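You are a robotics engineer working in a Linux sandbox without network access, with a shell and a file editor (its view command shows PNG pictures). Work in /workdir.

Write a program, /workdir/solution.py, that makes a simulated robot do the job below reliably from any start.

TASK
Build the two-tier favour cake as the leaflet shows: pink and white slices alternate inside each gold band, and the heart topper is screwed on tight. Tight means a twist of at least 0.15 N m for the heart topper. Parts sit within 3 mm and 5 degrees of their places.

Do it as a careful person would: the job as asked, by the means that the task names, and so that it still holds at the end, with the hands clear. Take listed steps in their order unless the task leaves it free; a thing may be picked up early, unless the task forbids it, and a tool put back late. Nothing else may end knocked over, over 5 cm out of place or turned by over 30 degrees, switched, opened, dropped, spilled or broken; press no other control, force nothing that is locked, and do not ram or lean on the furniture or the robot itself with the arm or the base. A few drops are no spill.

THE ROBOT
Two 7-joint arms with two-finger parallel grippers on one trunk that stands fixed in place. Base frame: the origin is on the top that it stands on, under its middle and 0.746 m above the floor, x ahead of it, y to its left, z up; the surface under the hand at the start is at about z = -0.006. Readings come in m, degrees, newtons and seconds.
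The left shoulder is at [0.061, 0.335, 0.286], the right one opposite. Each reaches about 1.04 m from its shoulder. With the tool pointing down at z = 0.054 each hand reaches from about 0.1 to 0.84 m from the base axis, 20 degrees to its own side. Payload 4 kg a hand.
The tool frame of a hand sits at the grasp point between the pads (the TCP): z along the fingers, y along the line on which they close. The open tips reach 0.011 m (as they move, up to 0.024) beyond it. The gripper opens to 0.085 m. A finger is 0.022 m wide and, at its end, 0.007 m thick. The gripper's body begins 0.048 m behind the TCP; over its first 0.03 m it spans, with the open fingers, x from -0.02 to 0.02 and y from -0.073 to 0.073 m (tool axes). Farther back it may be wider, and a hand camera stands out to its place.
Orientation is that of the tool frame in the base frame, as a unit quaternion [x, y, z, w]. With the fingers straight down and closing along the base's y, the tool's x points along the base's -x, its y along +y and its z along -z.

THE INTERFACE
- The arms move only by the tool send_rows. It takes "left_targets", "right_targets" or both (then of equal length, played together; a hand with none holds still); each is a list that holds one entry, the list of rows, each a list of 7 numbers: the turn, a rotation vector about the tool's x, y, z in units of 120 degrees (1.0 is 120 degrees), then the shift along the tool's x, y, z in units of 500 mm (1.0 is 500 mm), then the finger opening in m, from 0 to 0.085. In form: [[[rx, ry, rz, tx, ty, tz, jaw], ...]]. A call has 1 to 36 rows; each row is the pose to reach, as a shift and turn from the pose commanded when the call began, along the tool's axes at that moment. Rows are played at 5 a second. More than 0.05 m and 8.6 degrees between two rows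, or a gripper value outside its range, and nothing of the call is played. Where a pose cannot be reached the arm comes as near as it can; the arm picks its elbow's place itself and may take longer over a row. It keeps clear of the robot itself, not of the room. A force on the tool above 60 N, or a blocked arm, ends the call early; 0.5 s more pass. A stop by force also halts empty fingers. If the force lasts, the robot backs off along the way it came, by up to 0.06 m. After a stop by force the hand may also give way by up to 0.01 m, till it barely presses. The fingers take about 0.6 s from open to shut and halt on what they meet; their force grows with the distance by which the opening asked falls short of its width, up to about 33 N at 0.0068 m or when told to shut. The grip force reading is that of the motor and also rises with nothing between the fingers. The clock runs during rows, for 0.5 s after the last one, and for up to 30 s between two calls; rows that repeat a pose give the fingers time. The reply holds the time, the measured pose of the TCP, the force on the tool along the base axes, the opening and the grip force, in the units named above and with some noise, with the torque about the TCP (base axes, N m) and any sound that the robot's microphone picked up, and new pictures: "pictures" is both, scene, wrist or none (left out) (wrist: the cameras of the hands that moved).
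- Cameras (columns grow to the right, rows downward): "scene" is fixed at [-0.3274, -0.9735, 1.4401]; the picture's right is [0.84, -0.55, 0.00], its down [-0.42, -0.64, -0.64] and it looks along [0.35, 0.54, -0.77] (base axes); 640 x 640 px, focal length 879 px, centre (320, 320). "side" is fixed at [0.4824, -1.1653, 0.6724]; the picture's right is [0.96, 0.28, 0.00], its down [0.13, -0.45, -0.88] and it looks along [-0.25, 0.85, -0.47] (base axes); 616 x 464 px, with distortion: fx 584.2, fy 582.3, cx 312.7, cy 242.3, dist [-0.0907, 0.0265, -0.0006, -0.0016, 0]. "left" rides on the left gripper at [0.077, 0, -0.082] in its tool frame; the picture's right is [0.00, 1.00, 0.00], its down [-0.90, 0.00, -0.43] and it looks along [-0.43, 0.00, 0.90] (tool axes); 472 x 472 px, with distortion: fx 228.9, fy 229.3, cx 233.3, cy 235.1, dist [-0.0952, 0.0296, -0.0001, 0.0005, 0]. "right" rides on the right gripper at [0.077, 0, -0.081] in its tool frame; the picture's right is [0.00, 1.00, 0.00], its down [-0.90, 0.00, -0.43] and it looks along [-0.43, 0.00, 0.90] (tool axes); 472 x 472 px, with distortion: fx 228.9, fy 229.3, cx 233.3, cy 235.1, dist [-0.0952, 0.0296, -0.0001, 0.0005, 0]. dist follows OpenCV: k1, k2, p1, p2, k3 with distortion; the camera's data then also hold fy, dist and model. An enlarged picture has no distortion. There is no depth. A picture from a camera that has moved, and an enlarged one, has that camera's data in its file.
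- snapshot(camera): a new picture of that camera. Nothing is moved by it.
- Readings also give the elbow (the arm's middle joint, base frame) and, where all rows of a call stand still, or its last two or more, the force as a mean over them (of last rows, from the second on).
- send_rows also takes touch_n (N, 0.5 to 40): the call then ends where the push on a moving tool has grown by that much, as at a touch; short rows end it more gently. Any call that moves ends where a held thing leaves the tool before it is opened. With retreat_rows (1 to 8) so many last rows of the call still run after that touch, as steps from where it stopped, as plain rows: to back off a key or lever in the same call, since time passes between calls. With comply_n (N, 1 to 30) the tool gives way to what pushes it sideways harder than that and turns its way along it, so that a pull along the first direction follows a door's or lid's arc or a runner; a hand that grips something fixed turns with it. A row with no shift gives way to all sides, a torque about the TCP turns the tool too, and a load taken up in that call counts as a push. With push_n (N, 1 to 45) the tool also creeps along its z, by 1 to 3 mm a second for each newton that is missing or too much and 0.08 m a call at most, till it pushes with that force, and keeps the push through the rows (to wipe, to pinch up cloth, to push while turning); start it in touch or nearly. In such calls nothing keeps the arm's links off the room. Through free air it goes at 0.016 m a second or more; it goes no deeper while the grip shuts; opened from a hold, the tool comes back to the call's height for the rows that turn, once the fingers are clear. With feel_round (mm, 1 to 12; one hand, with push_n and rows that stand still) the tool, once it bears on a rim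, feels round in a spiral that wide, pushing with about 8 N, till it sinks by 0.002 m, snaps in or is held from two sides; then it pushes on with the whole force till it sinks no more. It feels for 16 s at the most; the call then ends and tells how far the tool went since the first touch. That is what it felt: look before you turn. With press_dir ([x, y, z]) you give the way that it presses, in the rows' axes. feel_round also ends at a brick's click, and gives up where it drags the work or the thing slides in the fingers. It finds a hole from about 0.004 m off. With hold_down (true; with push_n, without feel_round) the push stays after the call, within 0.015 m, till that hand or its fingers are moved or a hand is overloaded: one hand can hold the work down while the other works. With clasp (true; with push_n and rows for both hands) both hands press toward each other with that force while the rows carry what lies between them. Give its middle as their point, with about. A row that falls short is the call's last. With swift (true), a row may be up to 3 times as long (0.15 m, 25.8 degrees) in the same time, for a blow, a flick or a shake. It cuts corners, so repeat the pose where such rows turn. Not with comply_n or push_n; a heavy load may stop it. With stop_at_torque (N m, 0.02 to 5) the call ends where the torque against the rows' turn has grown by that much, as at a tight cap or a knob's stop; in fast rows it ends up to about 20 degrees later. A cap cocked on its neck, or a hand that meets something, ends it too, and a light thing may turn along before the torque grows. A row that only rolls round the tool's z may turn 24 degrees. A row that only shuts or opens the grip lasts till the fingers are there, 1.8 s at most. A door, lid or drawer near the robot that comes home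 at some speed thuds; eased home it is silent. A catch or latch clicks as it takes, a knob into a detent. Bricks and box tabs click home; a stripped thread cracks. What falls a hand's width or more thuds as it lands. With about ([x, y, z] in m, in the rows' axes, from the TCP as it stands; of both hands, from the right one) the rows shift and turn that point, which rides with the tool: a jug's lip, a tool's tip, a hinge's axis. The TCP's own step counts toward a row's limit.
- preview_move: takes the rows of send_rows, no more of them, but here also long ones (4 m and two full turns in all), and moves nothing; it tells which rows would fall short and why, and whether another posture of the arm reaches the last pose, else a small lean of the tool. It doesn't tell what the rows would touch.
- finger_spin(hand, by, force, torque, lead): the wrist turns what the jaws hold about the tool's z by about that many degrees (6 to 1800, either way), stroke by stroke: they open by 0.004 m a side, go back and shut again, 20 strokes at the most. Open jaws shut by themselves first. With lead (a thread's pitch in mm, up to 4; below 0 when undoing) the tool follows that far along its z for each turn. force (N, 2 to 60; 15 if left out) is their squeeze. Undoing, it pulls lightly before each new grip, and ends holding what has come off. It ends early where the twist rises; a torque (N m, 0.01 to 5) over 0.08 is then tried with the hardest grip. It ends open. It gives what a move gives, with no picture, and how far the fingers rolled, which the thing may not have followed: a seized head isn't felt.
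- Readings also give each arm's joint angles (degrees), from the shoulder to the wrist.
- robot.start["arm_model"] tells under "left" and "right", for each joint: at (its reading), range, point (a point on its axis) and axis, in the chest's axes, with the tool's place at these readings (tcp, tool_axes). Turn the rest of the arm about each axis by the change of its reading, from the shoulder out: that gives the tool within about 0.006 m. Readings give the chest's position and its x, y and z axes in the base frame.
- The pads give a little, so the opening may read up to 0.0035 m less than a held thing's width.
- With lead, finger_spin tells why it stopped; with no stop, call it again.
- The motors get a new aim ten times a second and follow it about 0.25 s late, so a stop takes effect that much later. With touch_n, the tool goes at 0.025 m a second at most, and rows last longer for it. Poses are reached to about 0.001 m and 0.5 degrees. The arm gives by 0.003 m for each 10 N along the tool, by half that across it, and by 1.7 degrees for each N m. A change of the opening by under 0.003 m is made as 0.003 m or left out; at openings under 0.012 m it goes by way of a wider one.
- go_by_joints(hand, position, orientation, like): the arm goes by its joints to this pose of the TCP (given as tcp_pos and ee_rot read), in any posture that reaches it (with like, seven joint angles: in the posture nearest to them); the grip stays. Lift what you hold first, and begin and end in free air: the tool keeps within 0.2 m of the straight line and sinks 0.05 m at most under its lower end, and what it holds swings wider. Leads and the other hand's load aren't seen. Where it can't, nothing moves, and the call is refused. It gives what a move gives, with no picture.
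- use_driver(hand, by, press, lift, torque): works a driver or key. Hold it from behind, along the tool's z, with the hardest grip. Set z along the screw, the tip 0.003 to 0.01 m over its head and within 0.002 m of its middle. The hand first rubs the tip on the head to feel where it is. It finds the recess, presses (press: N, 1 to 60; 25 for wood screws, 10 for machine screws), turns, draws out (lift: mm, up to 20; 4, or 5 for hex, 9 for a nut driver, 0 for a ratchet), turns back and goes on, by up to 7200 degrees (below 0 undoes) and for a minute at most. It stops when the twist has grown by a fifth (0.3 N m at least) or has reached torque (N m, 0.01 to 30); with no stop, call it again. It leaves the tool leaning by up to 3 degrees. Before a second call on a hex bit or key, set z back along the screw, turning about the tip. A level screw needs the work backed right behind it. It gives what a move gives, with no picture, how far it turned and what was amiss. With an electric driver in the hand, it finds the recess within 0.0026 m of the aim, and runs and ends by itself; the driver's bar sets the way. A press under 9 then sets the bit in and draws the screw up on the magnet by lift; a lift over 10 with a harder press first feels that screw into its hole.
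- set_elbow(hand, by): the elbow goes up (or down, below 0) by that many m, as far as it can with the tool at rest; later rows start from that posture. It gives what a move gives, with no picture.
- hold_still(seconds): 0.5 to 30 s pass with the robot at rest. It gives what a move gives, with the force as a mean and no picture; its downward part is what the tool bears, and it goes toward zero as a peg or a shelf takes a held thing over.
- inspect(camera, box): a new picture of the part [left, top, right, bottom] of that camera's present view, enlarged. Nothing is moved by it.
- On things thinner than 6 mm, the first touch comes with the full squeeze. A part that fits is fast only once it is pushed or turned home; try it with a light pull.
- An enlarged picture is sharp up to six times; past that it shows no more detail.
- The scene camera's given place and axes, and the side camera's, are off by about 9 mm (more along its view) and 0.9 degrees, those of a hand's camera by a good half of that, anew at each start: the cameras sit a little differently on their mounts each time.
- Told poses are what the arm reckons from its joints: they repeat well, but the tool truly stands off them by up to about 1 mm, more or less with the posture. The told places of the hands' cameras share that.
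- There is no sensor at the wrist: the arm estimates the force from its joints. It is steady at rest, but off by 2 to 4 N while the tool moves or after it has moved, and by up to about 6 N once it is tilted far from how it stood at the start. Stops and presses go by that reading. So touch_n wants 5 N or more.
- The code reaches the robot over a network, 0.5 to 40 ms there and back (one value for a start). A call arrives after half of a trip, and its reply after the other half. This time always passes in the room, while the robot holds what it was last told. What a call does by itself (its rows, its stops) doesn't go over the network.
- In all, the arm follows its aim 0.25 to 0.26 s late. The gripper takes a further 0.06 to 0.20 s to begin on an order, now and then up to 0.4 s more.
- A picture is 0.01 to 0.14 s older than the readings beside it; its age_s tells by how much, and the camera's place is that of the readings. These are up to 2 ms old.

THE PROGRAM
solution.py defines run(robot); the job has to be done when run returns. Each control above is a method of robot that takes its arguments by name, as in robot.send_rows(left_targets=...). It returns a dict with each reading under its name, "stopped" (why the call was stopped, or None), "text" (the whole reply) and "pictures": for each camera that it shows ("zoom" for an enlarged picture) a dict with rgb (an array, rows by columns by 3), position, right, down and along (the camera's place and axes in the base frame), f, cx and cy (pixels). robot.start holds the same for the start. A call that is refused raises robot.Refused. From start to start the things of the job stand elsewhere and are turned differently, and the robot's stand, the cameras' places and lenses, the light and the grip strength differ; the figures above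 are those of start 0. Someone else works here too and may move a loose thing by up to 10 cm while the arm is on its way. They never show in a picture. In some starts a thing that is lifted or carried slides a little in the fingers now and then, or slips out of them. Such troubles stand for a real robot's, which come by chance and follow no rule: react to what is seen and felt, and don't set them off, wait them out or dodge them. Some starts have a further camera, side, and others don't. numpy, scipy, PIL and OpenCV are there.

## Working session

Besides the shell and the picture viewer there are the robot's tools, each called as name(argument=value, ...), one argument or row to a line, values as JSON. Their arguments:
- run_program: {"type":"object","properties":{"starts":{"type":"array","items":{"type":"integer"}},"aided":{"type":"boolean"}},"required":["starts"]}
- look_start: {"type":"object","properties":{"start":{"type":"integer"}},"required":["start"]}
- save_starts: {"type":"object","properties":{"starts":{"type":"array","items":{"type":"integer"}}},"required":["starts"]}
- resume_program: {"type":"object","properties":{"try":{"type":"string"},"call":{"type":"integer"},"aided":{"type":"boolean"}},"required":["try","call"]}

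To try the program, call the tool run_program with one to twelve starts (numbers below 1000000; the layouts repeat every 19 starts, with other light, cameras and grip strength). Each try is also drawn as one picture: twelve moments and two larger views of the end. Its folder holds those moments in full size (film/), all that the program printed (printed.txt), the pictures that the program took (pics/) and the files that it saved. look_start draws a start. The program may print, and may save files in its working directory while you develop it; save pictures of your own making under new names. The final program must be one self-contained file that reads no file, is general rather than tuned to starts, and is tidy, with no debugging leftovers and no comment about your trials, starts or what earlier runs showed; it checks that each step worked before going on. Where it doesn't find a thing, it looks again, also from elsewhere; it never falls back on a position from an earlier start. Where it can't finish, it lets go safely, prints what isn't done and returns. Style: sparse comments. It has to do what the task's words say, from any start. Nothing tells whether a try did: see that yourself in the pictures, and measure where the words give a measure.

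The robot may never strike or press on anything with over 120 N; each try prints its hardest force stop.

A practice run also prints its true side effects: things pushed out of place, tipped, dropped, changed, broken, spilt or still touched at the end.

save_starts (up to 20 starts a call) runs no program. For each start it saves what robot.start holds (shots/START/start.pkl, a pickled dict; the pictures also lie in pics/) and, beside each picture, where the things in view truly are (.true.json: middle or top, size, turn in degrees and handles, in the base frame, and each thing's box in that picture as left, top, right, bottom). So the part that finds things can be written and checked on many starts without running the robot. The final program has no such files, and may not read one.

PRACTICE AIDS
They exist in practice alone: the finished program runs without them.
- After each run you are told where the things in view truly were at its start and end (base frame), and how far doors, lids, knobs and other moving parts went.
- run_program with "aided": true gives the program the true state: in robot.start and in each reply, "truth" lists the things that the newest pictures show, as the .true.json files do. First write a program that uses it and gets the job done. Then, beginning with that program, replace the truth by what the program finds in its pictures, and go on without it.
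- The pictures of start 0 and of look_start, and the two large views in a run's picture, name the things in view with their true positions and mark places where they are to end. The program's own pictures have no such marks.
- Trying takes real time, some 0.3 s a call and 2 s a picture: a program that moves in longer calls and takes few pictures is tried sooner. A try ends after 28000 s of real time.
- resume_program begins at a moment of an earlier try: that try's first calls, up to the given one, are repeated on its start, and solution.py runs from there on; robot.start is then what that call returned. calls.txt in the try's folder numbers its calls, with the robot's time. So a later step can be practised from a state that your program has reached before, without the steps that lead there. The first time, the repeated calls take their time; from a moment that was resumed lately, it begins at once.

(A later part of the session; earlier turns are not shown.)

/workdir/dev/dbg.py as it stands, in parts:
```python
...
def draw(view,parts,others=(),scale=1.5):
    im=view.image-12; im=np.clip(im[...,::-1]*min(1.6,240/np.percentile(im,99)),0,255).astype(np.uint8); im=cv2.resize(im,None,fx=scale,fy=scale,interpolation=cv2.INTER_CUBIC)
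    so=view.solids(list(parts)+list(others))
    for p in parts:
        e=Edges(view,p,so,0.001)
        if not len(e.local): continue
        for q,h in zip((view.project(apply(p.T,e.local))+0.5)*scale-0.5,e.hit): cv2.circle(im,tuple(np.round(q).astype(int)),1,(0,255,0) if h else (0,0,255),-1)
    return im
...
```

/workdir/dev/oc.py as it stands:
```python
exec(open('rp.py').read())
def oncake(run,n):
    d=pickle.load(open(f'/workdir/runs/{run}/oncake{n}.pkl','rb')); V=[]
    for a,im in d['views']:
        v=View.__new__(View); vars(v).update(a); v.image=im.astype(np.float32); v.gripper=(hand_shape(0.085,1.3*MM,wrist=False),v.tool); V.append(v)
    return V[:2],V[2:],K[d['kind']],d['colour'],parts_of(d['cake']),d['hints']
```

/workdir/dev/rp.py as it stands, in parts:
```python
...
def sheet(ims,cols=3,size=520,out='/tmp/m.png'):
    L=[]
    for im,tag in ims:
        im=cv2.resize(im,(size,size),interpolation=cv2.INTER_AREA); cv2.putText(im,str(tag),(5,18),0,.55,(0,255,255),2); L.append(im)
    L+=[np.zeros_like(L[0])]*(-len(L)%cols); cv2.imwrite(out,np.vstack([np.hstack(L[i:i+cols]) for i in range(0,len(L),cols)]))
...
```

run_program(
  starts=[108,109,110,111,112,113,114,115,116,117,118,119],
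)

```text
start 108: the program ran to its end; ended at 2827 s after 1101 calls; force stops 0; side effects: none; picture: runs/054_start108/film.png
truly, at the start (base frame, m): cake board middle [0.242, 0.008, 0.07], turned -86.0 degrees; long white pillar middle [0.439, -0.346, 0.026], turned -83.0 degrees; large gold band middle [0.431, -0.178, 0.003], turned -82.0 degrees; silver tier plate middle [0.421, 0.091, 0.005], turned -84.0 degrees; short pink pillar middle [0.371, -0.374, 0.011], turned -73.0 degrees; small gold band middle [0.425, -0.18, 0.002], turned -70.0 degrees; large pink cake slice middle [0.194, 0.16, 0.022], turned -81.0 degrees; large white cake slice middle [0.084, 0.198, 0.022], turned -102.0 degrees; large pink cake slice middle [0.187, 0.245, 0.022], turned -91.0 degrees; large white cake slice middle [0.284, 0.161, 0.022], turned -82.0 degrees; large pink cake slice middle [0.194, 0.335, 0.022], turned -86.0 degrees; large white cake slice middle [0.282, 0.264, 0.022], turned -88.0 degrees; large pink cake slice middle [0.433, 0.265, 0.022], turned -82.0 degrees; large white cake slice middle [0.344, 0.394, 0.022], turned -54.0 degrees; small pink cake slice middle [0.147, -0.174, 0.017], turned -101.0 degrees; small white cake slice middle [0.213, -0.149, 0.017], turned -76.0 degrees
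truly, at the end (base frame, m): cake board middle [0.242, 0.009, 0.07], turned -86.0 degrees; long white pillar middle [0.242, 0.01, 0.043], turned -153.0 degrees; large gold band middle [0.243, 0.008, 0.017], turned -15.0 degrees; silver tier plate middle [0.242, 0.01, 0.088], turned -123.0 degrees; short pink pillar middle [0.242, 0.009, 0.117], turned -47.0 degrees; small gold band middle [0.241, 0.009, 0.089], turned -23.0 degrees; large pink cake slice middle [0.237, 0.055, 0.039], turned 8.0 degrees; large white cake slice middle [0.271, 0.046, 0.039], turned -37.0 degrees; large pink cake slice middle [0.289, 0.015, 0.039], turned -83.0 degrees; large white cake slice middle [0.205, 0.037, 0.039], turned 53.0 degrees; large pink cake slice middle [0.195, 0.002, 0.039], turned 97.0 degrees; large white cake slice middle [0.28, -0.02, 0.039], turned -128.0 degrees; large pink cake slice middle [0.248, -0.038, 0.039], turned -173.0 degrees; large white cake slice middle [0.214, -0.028, 0.039], turned 142.0 degrees; small pink cake slice middle [0.236, -0.023, 0.107], turned 174.0 degrees; small white cake slice middle [0.256, 0.039, 0.107], turned -26.0 degrees
LIMIT

start 109: the program ran to its end; ended at 1888 s after 840 calls; force stops 0; side effects: none; picture: runs/054_start109/film.png
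truly, at the start (base frame, m): cake board middle [0.289, -0.071, 0.072], turned -83.0 degrees; long white pillar middle [0.3, -0.451, 0.028], turned -52.0 degrees; large gold band middle [0.449, -0.267, 0.005], turned -83.0 degrees; silver tier plate middle [0.461, -0.021, 0.007], turned -78.0 degrees; short pink pillar middle [0.451, -0.445, 0.013], turned -84.0 degrees; small gold band middle [0.429, -0.257, 0.004], turned -100.0 degrees; large pink cake slice middle [0.172, 0.074, 0.025], turned -85.0 degrees; large white cake slice middle [0.118, 0.24, 0.025], turned -72.0 degrees; large pink cake slice middle [0.177, 0.161, 0.025], turned -77.0 degrees; large white cake slice middle [0.331, 0.09, 0.025], turned -61.0 degrees; large pink cake slice middle [0.268, 0.298, 0.025], turned -81.0 degrees; large white cake slice middle [0.272, 0.205, 0.025], turned -97.0 degrees; large pink cake slice middle [0.451, 0.105, 0.025], turned -99.0 degrees; large white cake slice middle [0.39, 0.223, 0.025], turned -108.0 degrees; small pink cake slice middle [0.207, -0.307, 0.02], turned -94.0 degrees; small white cake slice middle [0.148, -0.143, 0.02], turned -64.0 degrees
truly, at the end (base frame, m): cake board middle [0.289, -0.07, 0.072], turned -80.0 degrees; long white pillar middle [0.29, -0.069, 0.045], turned -59.0 degrees; large gold band middle [0.289, -0.071, 0.019], turned -12.0 degrees; silver tier plate middle [0.289, -0.069, 0.09], turned 139.0 degrees; short pink pillar middle [0.289, -0.07, 0.119], turned -151.0 degrees; small gold band middle [0.289, -0.068, 0.091], turned -148.0 degrees; large pink cake slice middle [0.335, -0.062, 0.042], turned -82.0 degrees; large white cake slice middle [0.316, -0.033, 0.042], turned -36.0 degrees; large pink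 cake slice middle [0.282, -0.024, 0.042], turned 9.0 degrees; large white cake slice middle [0.252, -0.043, 0.042], turned 54.0 degrees; large pink cake slice middle [0.297, -0.116, 0.042], turned -171.0 degrees; large white cake slice middle [0.262, -0.109, 0.042], turned 144.0 degrees; large pink cake slice middle [0.243, -0.077, 0.042], turned 99.0 degrees; large white cake slice middle [0.326, -0.096, 0.042], turned -126.0 degrees; small pink cake slice middle [0.277, -0.099, 0.109], turned 158.0 degrees; small white cake slice middle [0.257, -0.074, 0.109], turned 98.0 degrees

start 110: the program ran to its end; ended at 1659 s after 777 calls; force stops 0; side effects: none; picture: runs/054_start110/film.png
truly, at the start (base frame, m): cake board middle [0.294, -0.051, 0.068], turned -80.0 degrees; long white pillar middle [0.476, -0.396, 0.024], turned -50.0 degrees; large gold band middle [0.471, -0.226, 0.001], turned -78.0 degrees; silver tier plate middle [0.438, 0.099, 0.003], turned -78.0 degrees; short pink pillar middle [0.42, -0.399, 0.009], turned -61.0 degrees; small gold band middle [0.453, -0.222, 0.0], turned -68.0 degrees; large pink cake slice middle [0.175, 0.087, 0.02], turned -66.0 degrees; large white cake slice middle [0.088, 0.214, 0.02], turned -97.0 degrees; large pink cake slice middle [0.195, 0.182, 0.02], turned -82.0 degrees; large white cake slice middle [0.291, 0.097, 0.02], turned -72.0 degrees; large pink cake slice middle [0.228, 0.283, 0.02], turned -98.0 degrees; large white cake slice middle [0.286, 0.199, 0.02], turned -78.0 degrees; large pink cake slice middle [0.383, 0.23, 0.02], turned -87.0 degrees; large white cake slice middle [0.37, 0.352, 0.02], turned -63.0 degrees; small pink cake slice middle [0.189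, -0.266, 0.015], turned -94.0 degrees; small white cake slice middle [0.109, -0.091, 0.015], turned -39.0 degrees
truly, at the end (base frame, m): cake board middle [0.294, -0.051, 0.068], turned -75.0 degrees; long white pillar middle [0.295, -0.051, 0.041], turned -51.0 degrees; large gold band middle [0.295, -0.051, 0.015], turned -16.0 degrees; silver tier plate middle [0.294, -0.051, 0.086], turned 84.0 degrees; short pink pillar middle [0.295, -0.051, 0.115], turned -55.0 degrees; small gold band middle [0.293, -0.051, 0.087], turned -43.0 degrees; large pink cake slice middle [0.283, -0.006, 0.037], turned 16.0 degrees; large white cake slice middle [0.317, -0.011, 0.037], turned -29.0 degrees; large pink cake slice middle [0.249, -0.066, 0.037], turned 107.0 degrees; large white cake slice middle [0.254, -0.029, 0.037], turned 62.0 degrees; large pink cake slice middle [0.34, -0.039, 0.037], turned -74.0 degrees; large white cake slice middle [0.336, -0.075, 0.037], turned -118.0 degrees; large pink cake slice middle [0.308, -0.096, 0.037], turned -163.0 degrees; large white cake slice middle [0.273, -0.092, 0.037], turned 152.0 degrees; small pink cake slice middle [0.326, -0.043, 0.105], turned -74.0 degrees; small white cake slice middle [0.317, -0.075, 0.105], turned -134.0 degrees

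start 111: the program ran to its end; ended at 1413 s after 422 calls; force stops 0; side effects: none; picture: runs/054_start111/film.png
truly, at the start (base frame, m): cake board middle [0.248, 0.08, 0.068], turned -106.0 degrees; long white pillar middle [0.343, -0.323, 0.025], turned -109.0 degrees; large gold band middle [0.336, -0.155, 0.002], turned -104.0 degrees; silver tier plate middle [0.449, 0.152, 0.003], turned -104.0 degrees; short pink pillar middle [0.119, -0.258, 0.01], turned -76.0 degrees; small gold band middle [0.333, -0.167, 0.001], turned -117.0 degrees; large pink cake slice middle [0.228, 0.257, 0.021], turned -100.0 degrees; large white cake slice middle [0.18, 0.444, 0.021], turned -111.0 degrees; large pink cake slice middle [0.193, 0.351, 0.021], turned -97.0 degrees; large white cake slice middle [0.311, 0.237, 0.021], turned -105.0 degrees; large pink cake slice middle [0.365, 0.43, 0.021], turned -73.0 degrees; large white cake slice middle [0.32, 0.337, 0.021], turned -118.0 degrees; large pink cake slice middle [0.418, 0.286, 0.021], turned -116.0 degrees; large white cake slice middle [0.492, 0.361, 0.021], turned -98.0 degrees; small pink cake slice middle [0.079, -0.039, 0.016], turned -119.0 degrees; small white cake slice middle [0.085, 0.051, 0.016], turned -102.0 degrees
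truly, at the end (base frame, m): cake board middle [0.248, 0.081, 0.068], turned -106.0 degrees; long white pillar middle [0.249, 0.081, 0.042], turned -119.0 degrees; large gold band middle [0.249, 0.081, 0.015], turned 47.0 degrees; silver tier plate middle [0.449, 0.151, 0.003], turned -104.0 degrees; short pink pillar middle [0.119, -0.258, 0.01], turned -76.0 degrees; small gold band middle [0.333, -0.167, 0.001], turned -117.0 degrees; large pink cake slice middle [0.238, 0.036, 0.038], turned 166.0 degrees; large white cake slice middle [0.351, 0.144, 0.025], turned -146.0 degrees; large pink cake slice middle [0.294, 0.071, 0.038], turned -104.0 degrees; large white cake slice middle [0.288, 0.106, 0.038], turned -59.0 degrees; large pink cake slice middle [0.203, 0.092, 0.038], turned 76.0 degrees; large white cake slice middle [0.225, 0.121, 0.038], turned 31.0 degrees; large pink cake slice middle [0.26, 0.127, 0.038], turned -14.0 degrees; large white cake slice middle [0.448, 0.199, 0.028], turned 173.0 degrees; small pink cake slice middle [0.079, -0.039, 0.016], turned -119.0 degrees; small white cake slice middle [0.085, 0.051, 0.016], turned -102.0 degrees
Stopped, because the white large slice cannot be reached. Not done: large slice, tier plate, short pillar, small band, small slice, heart topper.

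start 112: the program ran to its end; ended at 1663 s after 816 calls; force stops 0; side effects: none; picture: runs/054_start112/film.png
truly, at the start (base frame, m): cake board middle [0.215, 0.136, 0.076], turned -97.0 degrees; long white pillar middle [0.206, -0.283, 0.032], turned -115.0 degrees; large gold band middle [0.346, -0.104, 0.009], turned -96.0 degrees; silver tier plate middle [0.403, 0.186, 0.011], turned -93.0 degrees; short pink pillar middle [0.149, -0.161, 0.017], turned -114.0 degrees; small gold band middle [0.354, -0.104, 0.008], turned -98.0 degrees; large pink cake slice middle [0.171, 0.288, 0.029], turned -96.0 degrees; large white cake slice middle [0.185, 0.502, 0.029], turned -62.0 degrees; large pink cake slice middle [0.177, 0.389, 0.029], turned -99.0 degrees; large white cake slice middle [0.273, 0.274, 0.029], turned -101.0 degrees; large pink cake slice middle [0.28, 0.46, 0.029], turned -104.0 degrees; large white cake slice middle [0.298, 0.371, 0.029], turned -82.0 degrees; large pink cake slice middle [0.445, 0.307, 0.029], turned -114.0 degrees; large white cake slice middle [0.438, 0.456, 0.029], turned -101.0 degrees; small pink cake slice middle [0.155, -0.084, 0.024], turned -106.0 degrees; small white cake slice middle [0.101, -0.019, 0.024], turned -89.0 degrees
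truly, at the end (base frame, m): cake board middle [0.215, 0.137, 0.076], turned -96.0 degrees; long white pillar middle [0.215, 0.137, 0.049], turned -157.0 degrees; large gold band middle [0.215, 0.137, 0.023], turned 79.0 degrees; silver tier plate middle [0.215, 0.136, 0.094], turned -144.0 degrees; short pink pillar middle [0.215, 0.136, 0.123], turned 134.0 degrees; small gold band middle [0.215, 0.137, 0.095], turned -81.0 degrees; large pink cake slice middle [0.261, 0.132, 0.046], turned -95.0 degrees; large white cake slice middle [0.25, 0.166, 0.046], turned -50.0 degrees; large pink cake slice middle [0.168, 0.141, 0.046], turned 85.0 degrees; large white cake slice middle [0.244, 0.102, 0.046], turned -140.0 degrees; large pink cake slice middle [0.21, 0.091, 0.046], turned 175.0 degrees; large white cake slice middle [0.177, 0.108, 0.046], turned 130.0 degrees; large pink cake slice middle [0.218, 0.182, 0.046], turned -6.0 degrees; large white cake slice middle [0.185, 0.172, 0.046], turned 40.0 degrees; small pink cake slice middle [0.196, 0.11, 0.114], turned 145.0 degrees; small white cake slice middle [0.234, 0.163, 0.114], turned -36.0 degrees

start 113: the program ran to its end; ended at 1526 s after 732 calls; force stops 0; side effects: none; picture: runs/054_start113/film.png
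truly, at the start (base frame, m): cake board middle [0.255, 0.099, 0.067], turned -92.0 degrees; long white pillar middle [0.386, -0.295, 0.023], turned -112.0 degrees; large gold band middle [0.379, -0.121, 0.0], turned -92.0 degrees; silver tier plate middle [0.427, 0.164, 0.002], turned -92.0 degrees; short pink pillar middle [0.28, -0.315, 0.008], turned -92.0 degrees; small gold band middle [0.362, -0.122, -0.001], turned -90.0 degrees; large pink cake slice middle [0.102, 0.133, 0.019], turned -101.0 degrees; large white cake slice middle [0.213, 0.433, 0.019], turned -116.0 degrees; large pink cake slice middle [0.19, 0.284, 0.019], turned -75.0 degrees; large white cake slice middle [0.302, 0.239, 0.019], turned -100.0 degrees; large pink cake slice middle [0.31, 0.464, 0.019], turned -99.0 degrees; large white cake slice middle [0.3, 0.337, 0.019], turned -102.0 degrees; large pink cake slice middle [0.405, 0.304, 0.019], turned -67.0 degrees; large white cake slice middle [0.431, 0.401, 0.019], turned -88.0 degrees; small pink cake slice middle [0.112, -0.105, 0.014], turned -63.0 degrees; small white cake slice middle [0.115, -0.029, 0.014], turned -107.0 degrees
truly, at the end (base frame, m): cake board middle [0.255, 0.101, 0.067], turned -92.0 degrees; long white pillar middle [0.255, 0.101, 0.04], turned -115.0 degrees; large gold band middle [0.255, 0.1, 0.014], turned 100.0 degrees; silver tier plate middle [0.255, 0.102, 0.085], turned -143.0 degrees; short pink pillar middle [0.256, 0.101, 0.114], turned -141.0 degrees; small gold band middle [0.256, 0.102, 0.086], turned 81.0 degrees; large pink cake slice middle [0.302, 0.098, 0.036], turned -93.0 degrees; large white cake slice middle [0.221, 0.068, 0.036], turned 132.0 degrees; large pink cake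 slice middle [0.253, 0.053, 0.036], turned 177.0 degrees; large white cake slice middle [0.287, 0.066, 0.036], turned -138.0 degrees; large pink cake slice middle [0.209, 0.102, 0.036], turned 87.0 degrees; large white cake slice middle [0.29, 0.132, 0.036], turned -48.0 degrees; large pink cake slice middle [0.258, 0.147, 0.036], turned -3.0 degrees; large white cake slice middle [0.224, 0.135, 0.036], turned 43.0 degrees; small pink cake slice middle [0.241, 0.13, 0.104], turned 26.0 degrees; small white cake slice middle [0.223, 0.104, 0.104], turned 87.0 degrees
Not right: the white long pillar is off its place.

start 114: the program ran to its end; ended at 1590 s after 688 calls; force stops 0; side effects: none; picture: runs/054_start114/film.png
truly, at the start (base frame, m): cake board middle [0.271, -0.012, 0.07], turned -93.0 degrees; long white pillar middle [0.398, -0.397, 0.027], turned -64.0 degrees; large gold band middle [0.394, -0.233, 0.004], turned -93.0 degrees; silver tier plate middle [0.444, 0.09, 0.005], turned -93.0 degrees; short pink pillar middle [0.15, -0.344, 0.012], turned -72.0 degrees; small gold band middle [0.374, -0.227, 0.003], turned -83.0 degrees; large pink cake slice middle [0.229, 0.135, 0.023], turned -99.0 degrees; large white cake slice middle [0.096, 0.223, 0.023], turned -97.0 degrees; large pink cake slice middle [0.213, 0.246, 0.023], turned -58.0 degrees; large white cake slice middle [0.321, 0.133, 0.023], turned -96.0 degrees; large pink cake slice middle [0.245, 0.369, 0.023], turned -114.0 degrees; large white cake slice middle [0.327, 0.267, 0.023], turned -90.0 degrees; large pink cake slice middle [0.446, 0.227, 0.023], turned -95.0 degrees; large white cake slice middle [0.433, 0.345, 0.023], turned -74.0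 degrees; small white cake slice middle [0.189, -0.156, 0.018], turned -77.0 degrees; small pink cake slice middle [0.253, -0.159, 0.018], turned -87.0 degrees
truly, at the end (base frame, m): cake board middle [0.271, -0.01, 0.07], turned -90.0 degrees; long white pillar middle [0.271, -0.011, 0.044], turned -69.0 degrees; large gold band middle [0.272, -0.011, 0.017], turned -19.0 degrees; silver tier plate middle [0.271, -0.011, 0.088], turned 57.0 degrees; short pink pillar middle [0.271, -0.011, 0.117], turned -71.0 degrees; small gold band middle [0.27, -0.011, 0.09], turned -32.0 degrees; large pink cake slice middle [0.27, -0.058, 0.04], turned 179.0 degrees; large white cake slice middle [0.305, 0.022, 0.04], turned -45.0 degrees; large pink cake slice middle [0.272, 0.036, 0.04], turned 0.0 degrees; large white cake slice middle [0.239, 0.022, 0.04], turned 45.0 degrees; large pink cake slice middle [0.224, -0.01, 0.04], turned 90.0 degrees; large white cake slice middle [0.304, -0.044, 0.04], turned -135.0 degrees; large pink cake slice middle [0.318, -0.011, 0.04], turned -92.0 degrees; large white cake slice middle [0.238, -0.045, 0.04], turned 134.0 degrees; small pink cake slice middle [0.253, -0.039, 0.108], turned 150.0 degrees; small white cake slice middle [0.287, -0.04, 0.108], turned -151.0 degrees

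start 115: the program ran to its end; ended at 1940 s after 861 calls; force stops 0; side effects: none; picture: runs/054_start115/film.png
truly, at the start (base frame, m): cake board middle [0.291, -0.052, 0.071], turned -80.0 degrees; long white pillar middle [0.528, -0.391, 0.027], turned -106.0 degrees; large gold band middle [0.457, -0.244, 0.004], turned -79.0 degrees; silver tier plate middle [0.436, 0.098, 0.006], turned -79.0 degrees; short pink pillar middle [0.287, -0.434, 0.012], turned -54.0 degrees; small gold band middle [0.472, -0.265, 0.003], turned -78.0 degrees; large pink cake slice middle [0.13, 0.077, 0.023], turned -57.0 degrees; large white cake slice middle [0.166, 0.287, 0.023], turned -76.0 degrees; large pink cake slice middle [0.15, 0.187, 0.023], turned -83.0 degrees; large white cake slice middle [0.308, 0.112, 0.023], turned -84.0 degrees; large pink cake slice middle [0.265, 0.306, 0.023], turned -81.0 degrees; large white cake slice middle [0.285, 0.217, 0.023], turned -89.0 degrees; large pink cake slice middle [0.387, 0.21, 0.023], turned -78.0 degrees; large white cake slice middle [0.366, 0.309, 0.023], turned -67.0 degrees; small pink cake slice middle [0.121, -0.18, 0.018], turned -106.0 degrees; small white cake slice middle [0.261, -0.221, 0.018], turned -85.0 degrees
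truly, at the end (base frame, m): cake board middle [0.291, -0.051, 0.071], turned -75.0 degrees; long white pillar middle [0.291, -0.05, 0.044], turned -175.0 degrees; large gold band middle [0.291, -0.051, 0.018], turned -80.0 degrees; silver tier plate middle [0.291, -0.051, 0.089], turned 86.0 degrees; short pink pillar middle [0.292, -0.05, 0.118], turned -41.0 degrees; small gold band middle [0.29, -0.051, 0.09], turned -129.0 degrees; large pink cake slice middle [0.279, -0.006, 0.04], turned 16.0 degrees; large white cake slice middle [0.315, -0.01, 0.04], turned -30.0 degrees; large pink cake slice middle [0.336, -0.038, 0.04], turned -74.0 degrees; large white cake slice middle [0.27, -0.091, 0.04], turned 151.0 degrees; large pink cake slice middle [0.245, -0.063, 0.04], turned 106.0 degrees; large white cake slice middle [0.332, -0.074, 0.04], turned -120.0 degrees; large pink cake slice middle [0.305, -0.095, 0.04], turned -164.0 degrees; large white cake slice middle [0.25, -0.028, 0.04], turned 61.0 degrees; small pink cake slice middle [0.284, -0.083, 0.108], turned 165.0 degrees; small white cake slice middle [0.26, -0.059, 0.108], turned 106.0 degrees

start 116: the program ran to its end; ended at 2660 s after 771 calls; force stops 0; side effects: none; picture: runs/054_start116/film.png
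truly, at the start (base frame, m): cake board middle [0.255, 0.029, 0.074], turned -84.0 degrees; long white pillar middle [0.464, -0.319, 0.03], turned -108.0 degrees; large gold band middle [0.416, -0.174, 0.007], turned -91.0 degrees; silver tier plate middle [0.451, 0.151, 0.009], turned -83.0 degrees; short pink pillar middle [0.383, -0.296, 0.015], turned -64.0 degrees; small gold band middle [0.402, -0.191, 0.006], turned -87.0 degrees; large pink cake slice middle [0.168, 0.178, 0.026], turned -103.0 degrees; large white cake slice middle [0.195, 0.398, 0.026], turned -78.0 degrees; large pink cake slice middle [0.205, 0.287, 0.026], turned -87.0 degrees; large white cake slice middle [0.304, 0.181, 0.026], turned -93.0 degrees; large pink cake slice middle [0.3, 0.405, 0.026], turned -100.0 degrees; large white cake slice middle [0.293, 0.267, 0.026], turned -83.0 degrees; large pink cake slice middle [0.424, 0.279, 0.026], turned -81.0 degrees; large white cake slice middle [0.407, 0.381, 0.026], turned -64.0 degrees; small pink cake slice middle [0.131, -0.172, 0.021], turned -59.0 degrees; small white cake slice middle [0.102, -0.017, 0.021], turned -81.0 degrees
truly, at the end (base frame, m): cake board middle [0.256, 0.028, 0.074], turned -84.0 degrees; long white pillar middle [0.256, 0.029, 0.047], turned -57.0 degrees; large gold band middle [0.256, 0.027, 0.021], turned 2.0 degrees; silver tier plate middle [0.451, 0.151, 0.009], turned -83.0 degrees; short pink pillar middle [0.383, -0.296, 0.015], turned -64.0 degrees; small gold band middle [0.422, -0.21, 0.006], turned -84.0 degrees; large pink cake slice middle [0.208, 0.026, 0.043], turned 92.0 degrees; large white cake slice middle [0.367, 0.219, 0.036], turned -85.0 degrees; large pink cake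 slice middle [0.304, 0.03, 0.043], turned -88.0 degrees; large white cake slice middle [0.337, 0.172, 0.028], turned -74.0 degrees; large pink cake slice middle [0.255, 0.074, 0.043], turned 2.0 degrees; large white cake slice middle [0.224, -0.008, 0.043], turned 137.0 degrees; large pink cake slice middle [0.257, -0.019, 0.043], turned -178.0 degrees; large white cake slice middle [0.288, 0.061, 0.043], turned -43.0 degrees; small pink cake slice middle [0.131, -0.172, 0.021], turned -59.0 degrees; small white cake slice middle [0.102, -0.017, 0.021], turned -81.0 degrees
LIMIT

start 117: the program ran to its end; ended at 1435 s after 739 calls; force stops 0; side effects: none; picture: runs/054_start117/film.png
truly, at the start (base frame, m): cake board middle [0.279, 0.075, 0.068], turned -100.0 degrees; long white pillar middle [0.335, -0.258, 0.024], turned -107.0 degrees; large gold band middle [0.389, -0.15, 0.001], turned -98.0 degrees; silver tier plate middle [0.468, 0.167, 0.002], turned -98.0 degrees; short pink pillar middle [0.137, -0.254, 0.009], turned -127.0 degrees; small gold band middle [0.382, -0.165, 0.0], turned -106.0 degrees; large pink cake slice middle [0.127, 0.204, 0.02], turned -101.0 degrees; large white cake slice middle [0.269, 0.423, 0.02], turned -68.0 degrees; large pink cake slice middle [0.202, 0.32, 0.02], turned -132.0 degrees; large white cake slice middle [0.319, 0.219, 0.02], turned -86.0 degrees; large pink cake slice middle [0.377, 0.417, 0.02], turned -92.0 degrees; large white cake slice middle [0.335, 0.314, 0.02], turned -74.0 degrees; large pink cake slice middle [0.45, 0.296, 0.02], turned -84.0 degrees; large white cake slice middle [0.495, 0.376, 0.02], turned -94.0 degrees; small pink cake slice middle [0.077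, -0.102, 0.015], turned -102.0 degrees; small white cake slice middle [0.092, 0.028, 0.015], turned -104.0 degrees
truly, at the end (base frame, m): cake board middle [0.279, 0.076, 0.068], turned -101.0 degrees; long white pillar middle [0.279, 0.076, 0.041], turned -153.0 degrees; large gold band middle [0.279, 0.076, 0.014], turned 42.0 degrees; silver tier plate middle [0.28, 0.076, 0.085], turned 47.0 degrees; short pink pillar middle [0.28, 0.076, 0.115], turned 164.0 degrees; small gold band middle [0.281, 0.076, 0.087], turned -45.0 degrees; large pink cake slice middle [0.326, 0.069, 0.037], turned -97.0 degrees; large white cake slice middle [0.242, 0.047, 0.037], turned 127.0 degrees; large pink cake slice middle [0.273, 0.029, 0.037], turned 173.0 degrees; large white cake slice middle [0.251, 0.112, 0.037], turned 37.0 degrees; large pink cake slice middle [0.286, 0.122, 0.037], turned -8.0 degrees; large white cake slice middle [0.317, 0.103, 0.037], turned -53.0 degrees; large pink cake slice middle [0.233, 0.082, 0.037], turned 82.0 degrees; large white cake slice middle [0.308, 0.039, 0.037], turned -143.0 degrees; small pink cake slice middle [0.268, 0.107, 0.105], turned 22.0 degrees; small white cake slice middle [0.301, 0.102, 0.105], turned -38.0 degrees

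start 118: the program ran to its end; ended at 1588 s after 770 calls; force stops 0; side effects: none; picture: runs/054_start118/film.png
truly, at the start (base frame, m): cake board middle [0.229, -0.106, 0.071], turned -79.0 degrees; long white pillar middle [0.436, -0.45, 0.027], turned -79.0 degrees; large gold band middle [0.436, -0.29, 0.004], turned -77.0 degrees; silver tier plate middle [0.4, 0.007, 0.005], turned -86.0 degrees; short pink pillar middle [0.324, -0.497, 0.012], turned -65.0 degrees; small gold band middle [0.421, -0.297, 0.003], turned -63.0 degrees; large pink cake slice middle [0.136, 0.029, 0.023], turned -76.0 degrees; large white cake slice middle [0.085, 0.218, 0.023], turned -68.0 degrees; large pink cake slice middle [0.125, 0.135, 0.023], turned -82.0 degrees; large white cake slice middle [0.239, 0.05, 0.023], turned -74.0 degrees; large pink cake slice middle [0.212, 0.263, 0.023], turned -60.0 degrees; large white cake slice middle [0.227, 0.165, 0.023], turned -80.0 degrees; large pink cake slice middle [0.345, 0.147, 0.023], turned -81.0 degrees; large white cake slice middle [0.306, 0.257, 0.023], turned -77.0 degrees; small pink cake slice middle [0.196, -0.345, 0.018], turned -77.0 degrees; small white cake slice middle [0.217, -0.251, 0.018], turned -74.0 degrees
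truly, at the end (base frame, m): cake board middle [0.229, -0.104, 0.071], turned -76.0 degrees; long white pillar middle [0.23, -0.104, 0.044], turned -61.0 degrees; large gold band middle [0.229, -0.105, 0.017], turned -91.0 degrees; silver tier plate middle [0.23, -0.105, 0.088], turned -119.0 degrees; short pink pillar middle [0.23, -0.105, 0.118], turned -56.0 degrees; small gold band middle [0.23, -0.105, 0.09], turned -108.0 degrees; large pink cake slice middle [0.242, -0.15, 0.04], turned -164.0 degrees; large white cake slice middle [0.253, -0.065, 0.04], turned -29.0 degrees; large pink cake slice middle [0.217, -0.06, 0.04], turned 16.0 degrees; large white cake slice middle [0.27, -0.127, 0.04], turned -119.0 degrees; large pink cake slice middle [0.274, -0.092, 0.04], turned -74.0 degrees; large white cake slice middle [0.206, -0.146, 0.04], turned 151.0 degrees; large pink cake slice middle [0.184, -0.118, 0.04], turned 106.0 degrees; large white cake slice middle [0.188, -0.082, 0.04], turned 62.0 degrees; small pink cake slice middle [0.221, -0.136, 0.108], turned 163.0 degrees; small white cake slice middle [0.252, -0.129, 0.108], turned -137.0 degrees

start 119: the program ran to its end; ended at 1594 s after 765 calls; force stops 0; side effects: none; picture: runs/054_start119/film.png
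truly, at the start (base frame, m): cake board middle [0.279, -0.092, 0.069], turned -81.0 degrees; long white pillar middle [0.362, -0.506, 0.026], turned -77.0 degrees; large gold band middle [0.442, -0.294, 0.003], turned -85.0 degrees; silver tier plate middle [0.446, 0.032, 0.004], turned -85.0 degrees; short pink pillar middle [0.238, -0.443, 0.011], turned -69.0 degrees; small gold band middle [0.443, -0.283, 0.002], turned -84.0 degrees; large pink cake slice middle [0.114, -0.033, 0.022], turned -94.0 degrees; large white cake slice middle [0.108, 0.173, 0.022], turned -87.0 degrees; large pink cake slice middle [0.199, 0.135, 0.022], turned -84.0 degrees; large white cake slice middle [0.317, 0.07, 0.022], turned -84.0 degrees; large pink cake slice middle [0.279, 0.271, 0.022], turned -97.0 degrees; large white cake slice middle [0.307, 0.156, 0.022], turned -103.0 degrees; large pink cake slice middle [0.407, 0.143, 0.022], turned -84.0 degrees; large white cake slice middle [0.372, 0.271, 0.022], turned -86.0 degrees; small pink cake slice middle [0.149, -0.267, 0.017], turned -69.0 degrees; small white cake slice middle [0.118, -0.163, 0.017], turned -106.0 degrees
truly, at the end (base frame, m): cake board middle [0.278, -0.091, 0.069], turned -80.0 degrees; long white pillar middle [0.278, -0.09, 0.043], turned -72.0 degrees; large gold band middle [0.278, -0.092, 0.016], turned -5.0 degrees; silver tier plate middle [0.279, -0.09, 0.087], turned 130.0 degrees; short pink pillar middle [0.278, -0.091, 0.117], turned -24.0 degrees; small gold band middle [0.279, -0.091, 0.089], turned -134.0 degrees; large pink cake slice middle [0.283, -0.137, 0.039], turned -174.0 degrees; large white cake slice middle [0.248, -0.126, 0.039], turned 140.0 degrees; large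 pink cake slice middle [0.275, -0.045, 0.039], turned 5.0 degrees; large white cake slice middle [0.243, -0.061, 0.039], turned 50.0 degrees; large pink cake slice middle [0.325, -0.087, 0.039], turned -85.0 degrees; large white cake slice middle [0.308, -0.056, 0.039], turned -40.0 degrees; large pink cake slice middle [0.232, -0.095, 0.039], turned 95.0 degrees; large white cake slice middle [0.314, -0.12, 0.039], turned -131.0 degrees; small pink cake slice middle [0.266, -0.121, 0.107], turned 155.0 degrees; small white cake slice middle [0.246, -0.093, 0.107], turned 93.0 degrees
```

```bash
cd /workdir/dev; for s in 108 111 116; do echo == $s; grep -E "TROUBLE|RELEASE|oncake|shoved|NO PLAN" ../runs/054_start$s/log.txt | sed 's/  */ /g' | cut -c1-120 | head -42; done; grep "seated white long" ../runs/054_start113/log.txt
```

```text
== 108
[200] CHECK RELEASE pink large slice row 24 [ 9.5 -59.8 141.7]
[200] TROUBLE the left hand did not get there (released)
[238] CHECK oncake pink large slice [249.1 -52. 20.9] [-12.1 -13.9 -82.5] 0.98
[276] CHECK RELEASE white large slice row 0 [ 51.5 -39.2 130.6]
[276] TROUBLE the left hand did not get there (released)
[309] CHECK oncake white large slice [290.9 -29.2 21.2] [ -5.7 -16. -37.5] 0.99
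[440] CHECK RELEASE white small slice row 31 [-52.1 -6.1 194.8]
[440] TROUBLE the right hand did not get there (released)
[476] CHECK oncake white small slice [206.2 4.6 92.2] [ -17.2 3.5 -172.6] 0.60
[515] TROUBLE the right hand did not get there (stopped in row 3 (right hand): the force on the tool changed by as much 
[525] TROUBLE the right hand did not get there (stopped in row 3 (right hand): the force on the tool changed by as much 
[533] TROUBLE the fingers have no room to set the white small slice down
[582] CHECK oncake white small slice [214.6 7. 113.8] [ 3.9 -114.4 2.1] 0.62
[599] CHECK RELEASE white small slice row 4 [ 17.4 44.4 171.6]
[599] TROUBLE the right hand did not get there (released)
[637] CHECK oncake white small slice [258.4 50.3 96.5] [ 13. -22.7 68.4] 0.94
[673] TROUBLE the right hand did not get there (stopped in row 6 (right hand): the force on the tool changed by as much 
[681] TROUBLE the right hand did not get there (stopped in row 5 (right hand): the force on the tool changed by as much 
[689] TROUBLE the right hand did not get there (stopped in row 5 (right hand): the force on the tool changed by as much 
[732] CHECK oncake white small slice [200.6 -4.1 106.1] [ -5.2 -123.6 24.9] 0.56
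[769] TROUBLE the right hand did not get there (stopped in row 6 (right hand): the force on the tool changed by as much 
[777] TROUBLE the right hand did not get there (stopped in row 6 (right hand): the force on the tool changed by as much 
[811] TROUBLE the right hand did not get there (stopped in row 3 (right hand): the force on the tool changed by as much 
[819] TROUBLE the right hand did not get there (stopped in row 3 (right hand): the force on the tool changed by as much 
[825] TROUBLE the right hand did not get there (stopped in row 3 (right hand): the force on the tool changed by as much 
[868] CHECK oncake white small slice [218. 7. 93.1] [ -3.6 2.1 -176.9] 0.47
[884] TROUBLE the right hand did not get there (stopped in row 4 (right hand): the force on the tool changed by as much 
[890] TROUBLE the right hand did not get there (stopped in row 5 (right hand): the force on the tool changed by as much 
[896] TROUBLE the right hand did not get there (stopped in row 5 (right hand): the force on the tool changed by as much 
[944] CHECK oncake white small slice [182.8 -5. 96.5] [ -87.9 -14.3 -148.3] 0.70
[944] NO PLAN white small slice [182.8 -5. ]
[944] NO PLAN white small slice [182.8 -5. ]
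[944] NO PLAN white small slice [182.8 -5. ]
[944] TROUBLE the white small slice cannot be reached
[980] CHECK oncake white small slice [214.8 2.1 117.4] [ 9.3 -118.7 10.8] 0.62
[995] TROUBLE the right hand did not get there (stopped in row 4 (right hand): the force on the tool changed by as much 
[1001] TROUBLE the right hand did not get there (stopped in row 5 (right hand): the force on the tool changed by as much
[1007] TROUBLE the right hand did not get there (stopped in row 4 (right hand): the force on the tool changed by as much
[1050] CHECK oncake white small slice [184.9 -4.9 98.8] [ -79.8 -10.6 -149.9] 0.63
[1065] TROUBLE the left hand did not get there (stopped in row 6 (left hand): the force on the tool changed by as much a
[1073] TROUBLE the left hand did not get there (stopped in row 6 (left hand): the force on the tool changed by as much a
[1081] TROUBLE the left hand did not get there (stopped in row 6 (left hand): the force on the tool changed by as much a
== 111
[140] CHECK RELEASE white large slice row 19 [ 97.5 102.5 247.6]
[140] TROUBLE the left hand did not get there (released)
[204] CHECK RELEASE white large slice row 12 [166.7 94.1 247.1]
[204] TROUBLE the left hand did not get there (released)
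[241] CHECK oncake white large slice [260.3 134.7 9.2] [ 0. -0. 76.] 0.42
[281] NO PLAN white large slice [334.5 168.9]
[281] NO PLAN white large slice [334.5 168.9]
[281] CHECK shoved white large slice
[281] TROUBLE the white large slice cannot be reached
[291] NO PLAN white large slice [334.4 169. ]
[291] NO PLAN white large slice [334.4 169. ]
[291] CHECK shoved white large slice
[291] TROUBLE the white large slice cannot be reached
[326] CHECK oncake white large slice [199. 37.2 17.2] [ -15.8 -11.2 -136.3] 0.30
[326] NO PLAN white large slice [334.4 169. ]
[326] NO PLAN white large slice [334.4 169. ]
[326] CHECK shoved white large slice
[326] TROUBLE the white large slice cannot be reached
[336] NO PLAN white large slice [334.1 168.8]
[336] NO PLAN white large slice [334.1 168.8]
[336] CHECK shoved white large slice
[336] TROUBLE the white large slice cannot be reached
[374] CHECK oncake white large slice [202.8 43.7 19.5] [ -13.7 -1.6 -137.1] 0.36
[374] NO PLAN white large slice [334.1 168.8]
[374] NO PLAN white large slice [334.1 168.8]
[374] CHECK shoved white large slice
[374] TROUBLE the white large slice cannot be reached
[383] NO PLAN white large slice [334.2 168.7]
[383] NO PLAN white large slice [334.2 168.7]
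[383] CHECK shoved white large slice
[383] TROUBLE the white large slice cannot be reached
[419] CHECK oncake white large slice [202.8 46.5 18.2] [ -14.8 -0.5 -133.5] 0.30
[419] NO PLAN white large slice [334.2 168.7]
[419] NO PLAN white large slice [334.2 168.7]
[419] CHECK shoved white large slice
[419] TROUBLE the white large slice cannot be reached
[419] TROUBLE the white large slice cannot be reached
== 116
[102] CHECK RELEASE white large slice row 10 [ 25.7 104.8 173.6]
[102] TROUBLE the left hand did not get there (released)
[138] CHECK oncake white large slice [235.8 -75.9 45.1] [ -58. -125.2 -102.5] 0.48
[151] CHECK RELEASE white large slice row 14 [ 86.5 227.6 248.3]
[151] TROUBLE the left hand did not get there (released)
[195] CHECK oncake white large slice [219.6 -62.2 53.7] [ -73.4 -121.8 -108. ] 0.50
[271] CHECK RELEASE pink large slice row 18 [ 20.8 -45.3 246.9]
[271] TROUBLE the left hand did not get there (released)
[313] CHECK oncake pink large slice [295.3 77.9 21.1] [ 13.9 -19.4 44.1] 0.49
[355] NO PLAN white large slice [ 353.3 -130.6]
[355] NO PLAN white large slice [ 353.3 -130.6]
[355] CHECK shoved white large slice
[355] TROUBLE the white large slice cannot be reached
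[401] CHECK oncake white large slice [222. 61.6 10.7] [ -6.7 -1.4 138.1] 0.67
[401] NO PLAN white large slice [ 353.3 -130.6]
[401] NO PLAN white large slice [ 353.3 -130.6]
[401] CHECK shoved white large slice
[401] TROUBLE the white large slice cannot be reached
[442] CHECK oncake white large slice [309.5 144.9 80.1] [-24.9 166.6 33.8] 0.60
[442] NO PLAN pink large slice [ 352.9 -130.4]
[442] NO PLAN pink large slice [ 352.9 -130.4]
[447] CHECK shoved pink large slice
[447] TROUBLE the pink large slice cannot be reached
[496] CHECK oncake white large slice [319.2 159.4 57.7] [-25.5 169.2 -12.2] 0.59
[496] NO PLAN pink large slice [346.6 -91.7]
[517] TROUBLE the white large slice has been moved
[562] CHECK oncake white large slice [216.3 63.8 13.3] [ 0.7 1.5 137.9] 0.68
[608] TROUBLE the white large slice is not where it was
[648] CHECK oncake white large slice [210.7 65. 12.7] [ 11.2 1.4 135.9] 0.61
[648] NO PLAN white large slice [341.5 215.3]
[648] NO PLAN white large slice [341.5 215.3]
[648] CHECK shoved white large slice
[648] TROUBLE the white large slice cannot be reached
[690] CHECK oncake white large slice [328.6 158. 50. ] [ 59.6 37.3 -148.5] 0.46
[693] TROUBLE the white large slice has been moved
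[735] CHECK oncake white large slice [212.1 62.5 18. ] [ 7.1 8.1 136.9] 0.63
[735] NO PLAN white large slice [340.9 225.4]
[735] NO PLAN white large slice [340.9 225.4]
[735] CHECK shoved white large slice
[735] TROUBLE the white large slice cannot be reached
[97]  seated white long pillar [1.7 2.4 0.6] [ 0.   0.  32.8]
```

```bash
cd /workdir/dev; cat > t1.py <<'E'
exec(open('oc.py').read())
ims=[]
for r,n in ((108,476),(111,241),(116,195),(116,138)):
    w,c,kind,col,cake,h=oncake(f'054_start{r}',n)
    ims+=[(draw(v,[],[],1),f'{r} {n} {col} {kind.name}') for v in ((c[0],c[1],w[0]) if r==108 else (w[0],w[1],c[0]))]
sheet(ims,3,470)
E
OMP_NUM_THREADS=1 python t1.py
```

```text
(no output)
```

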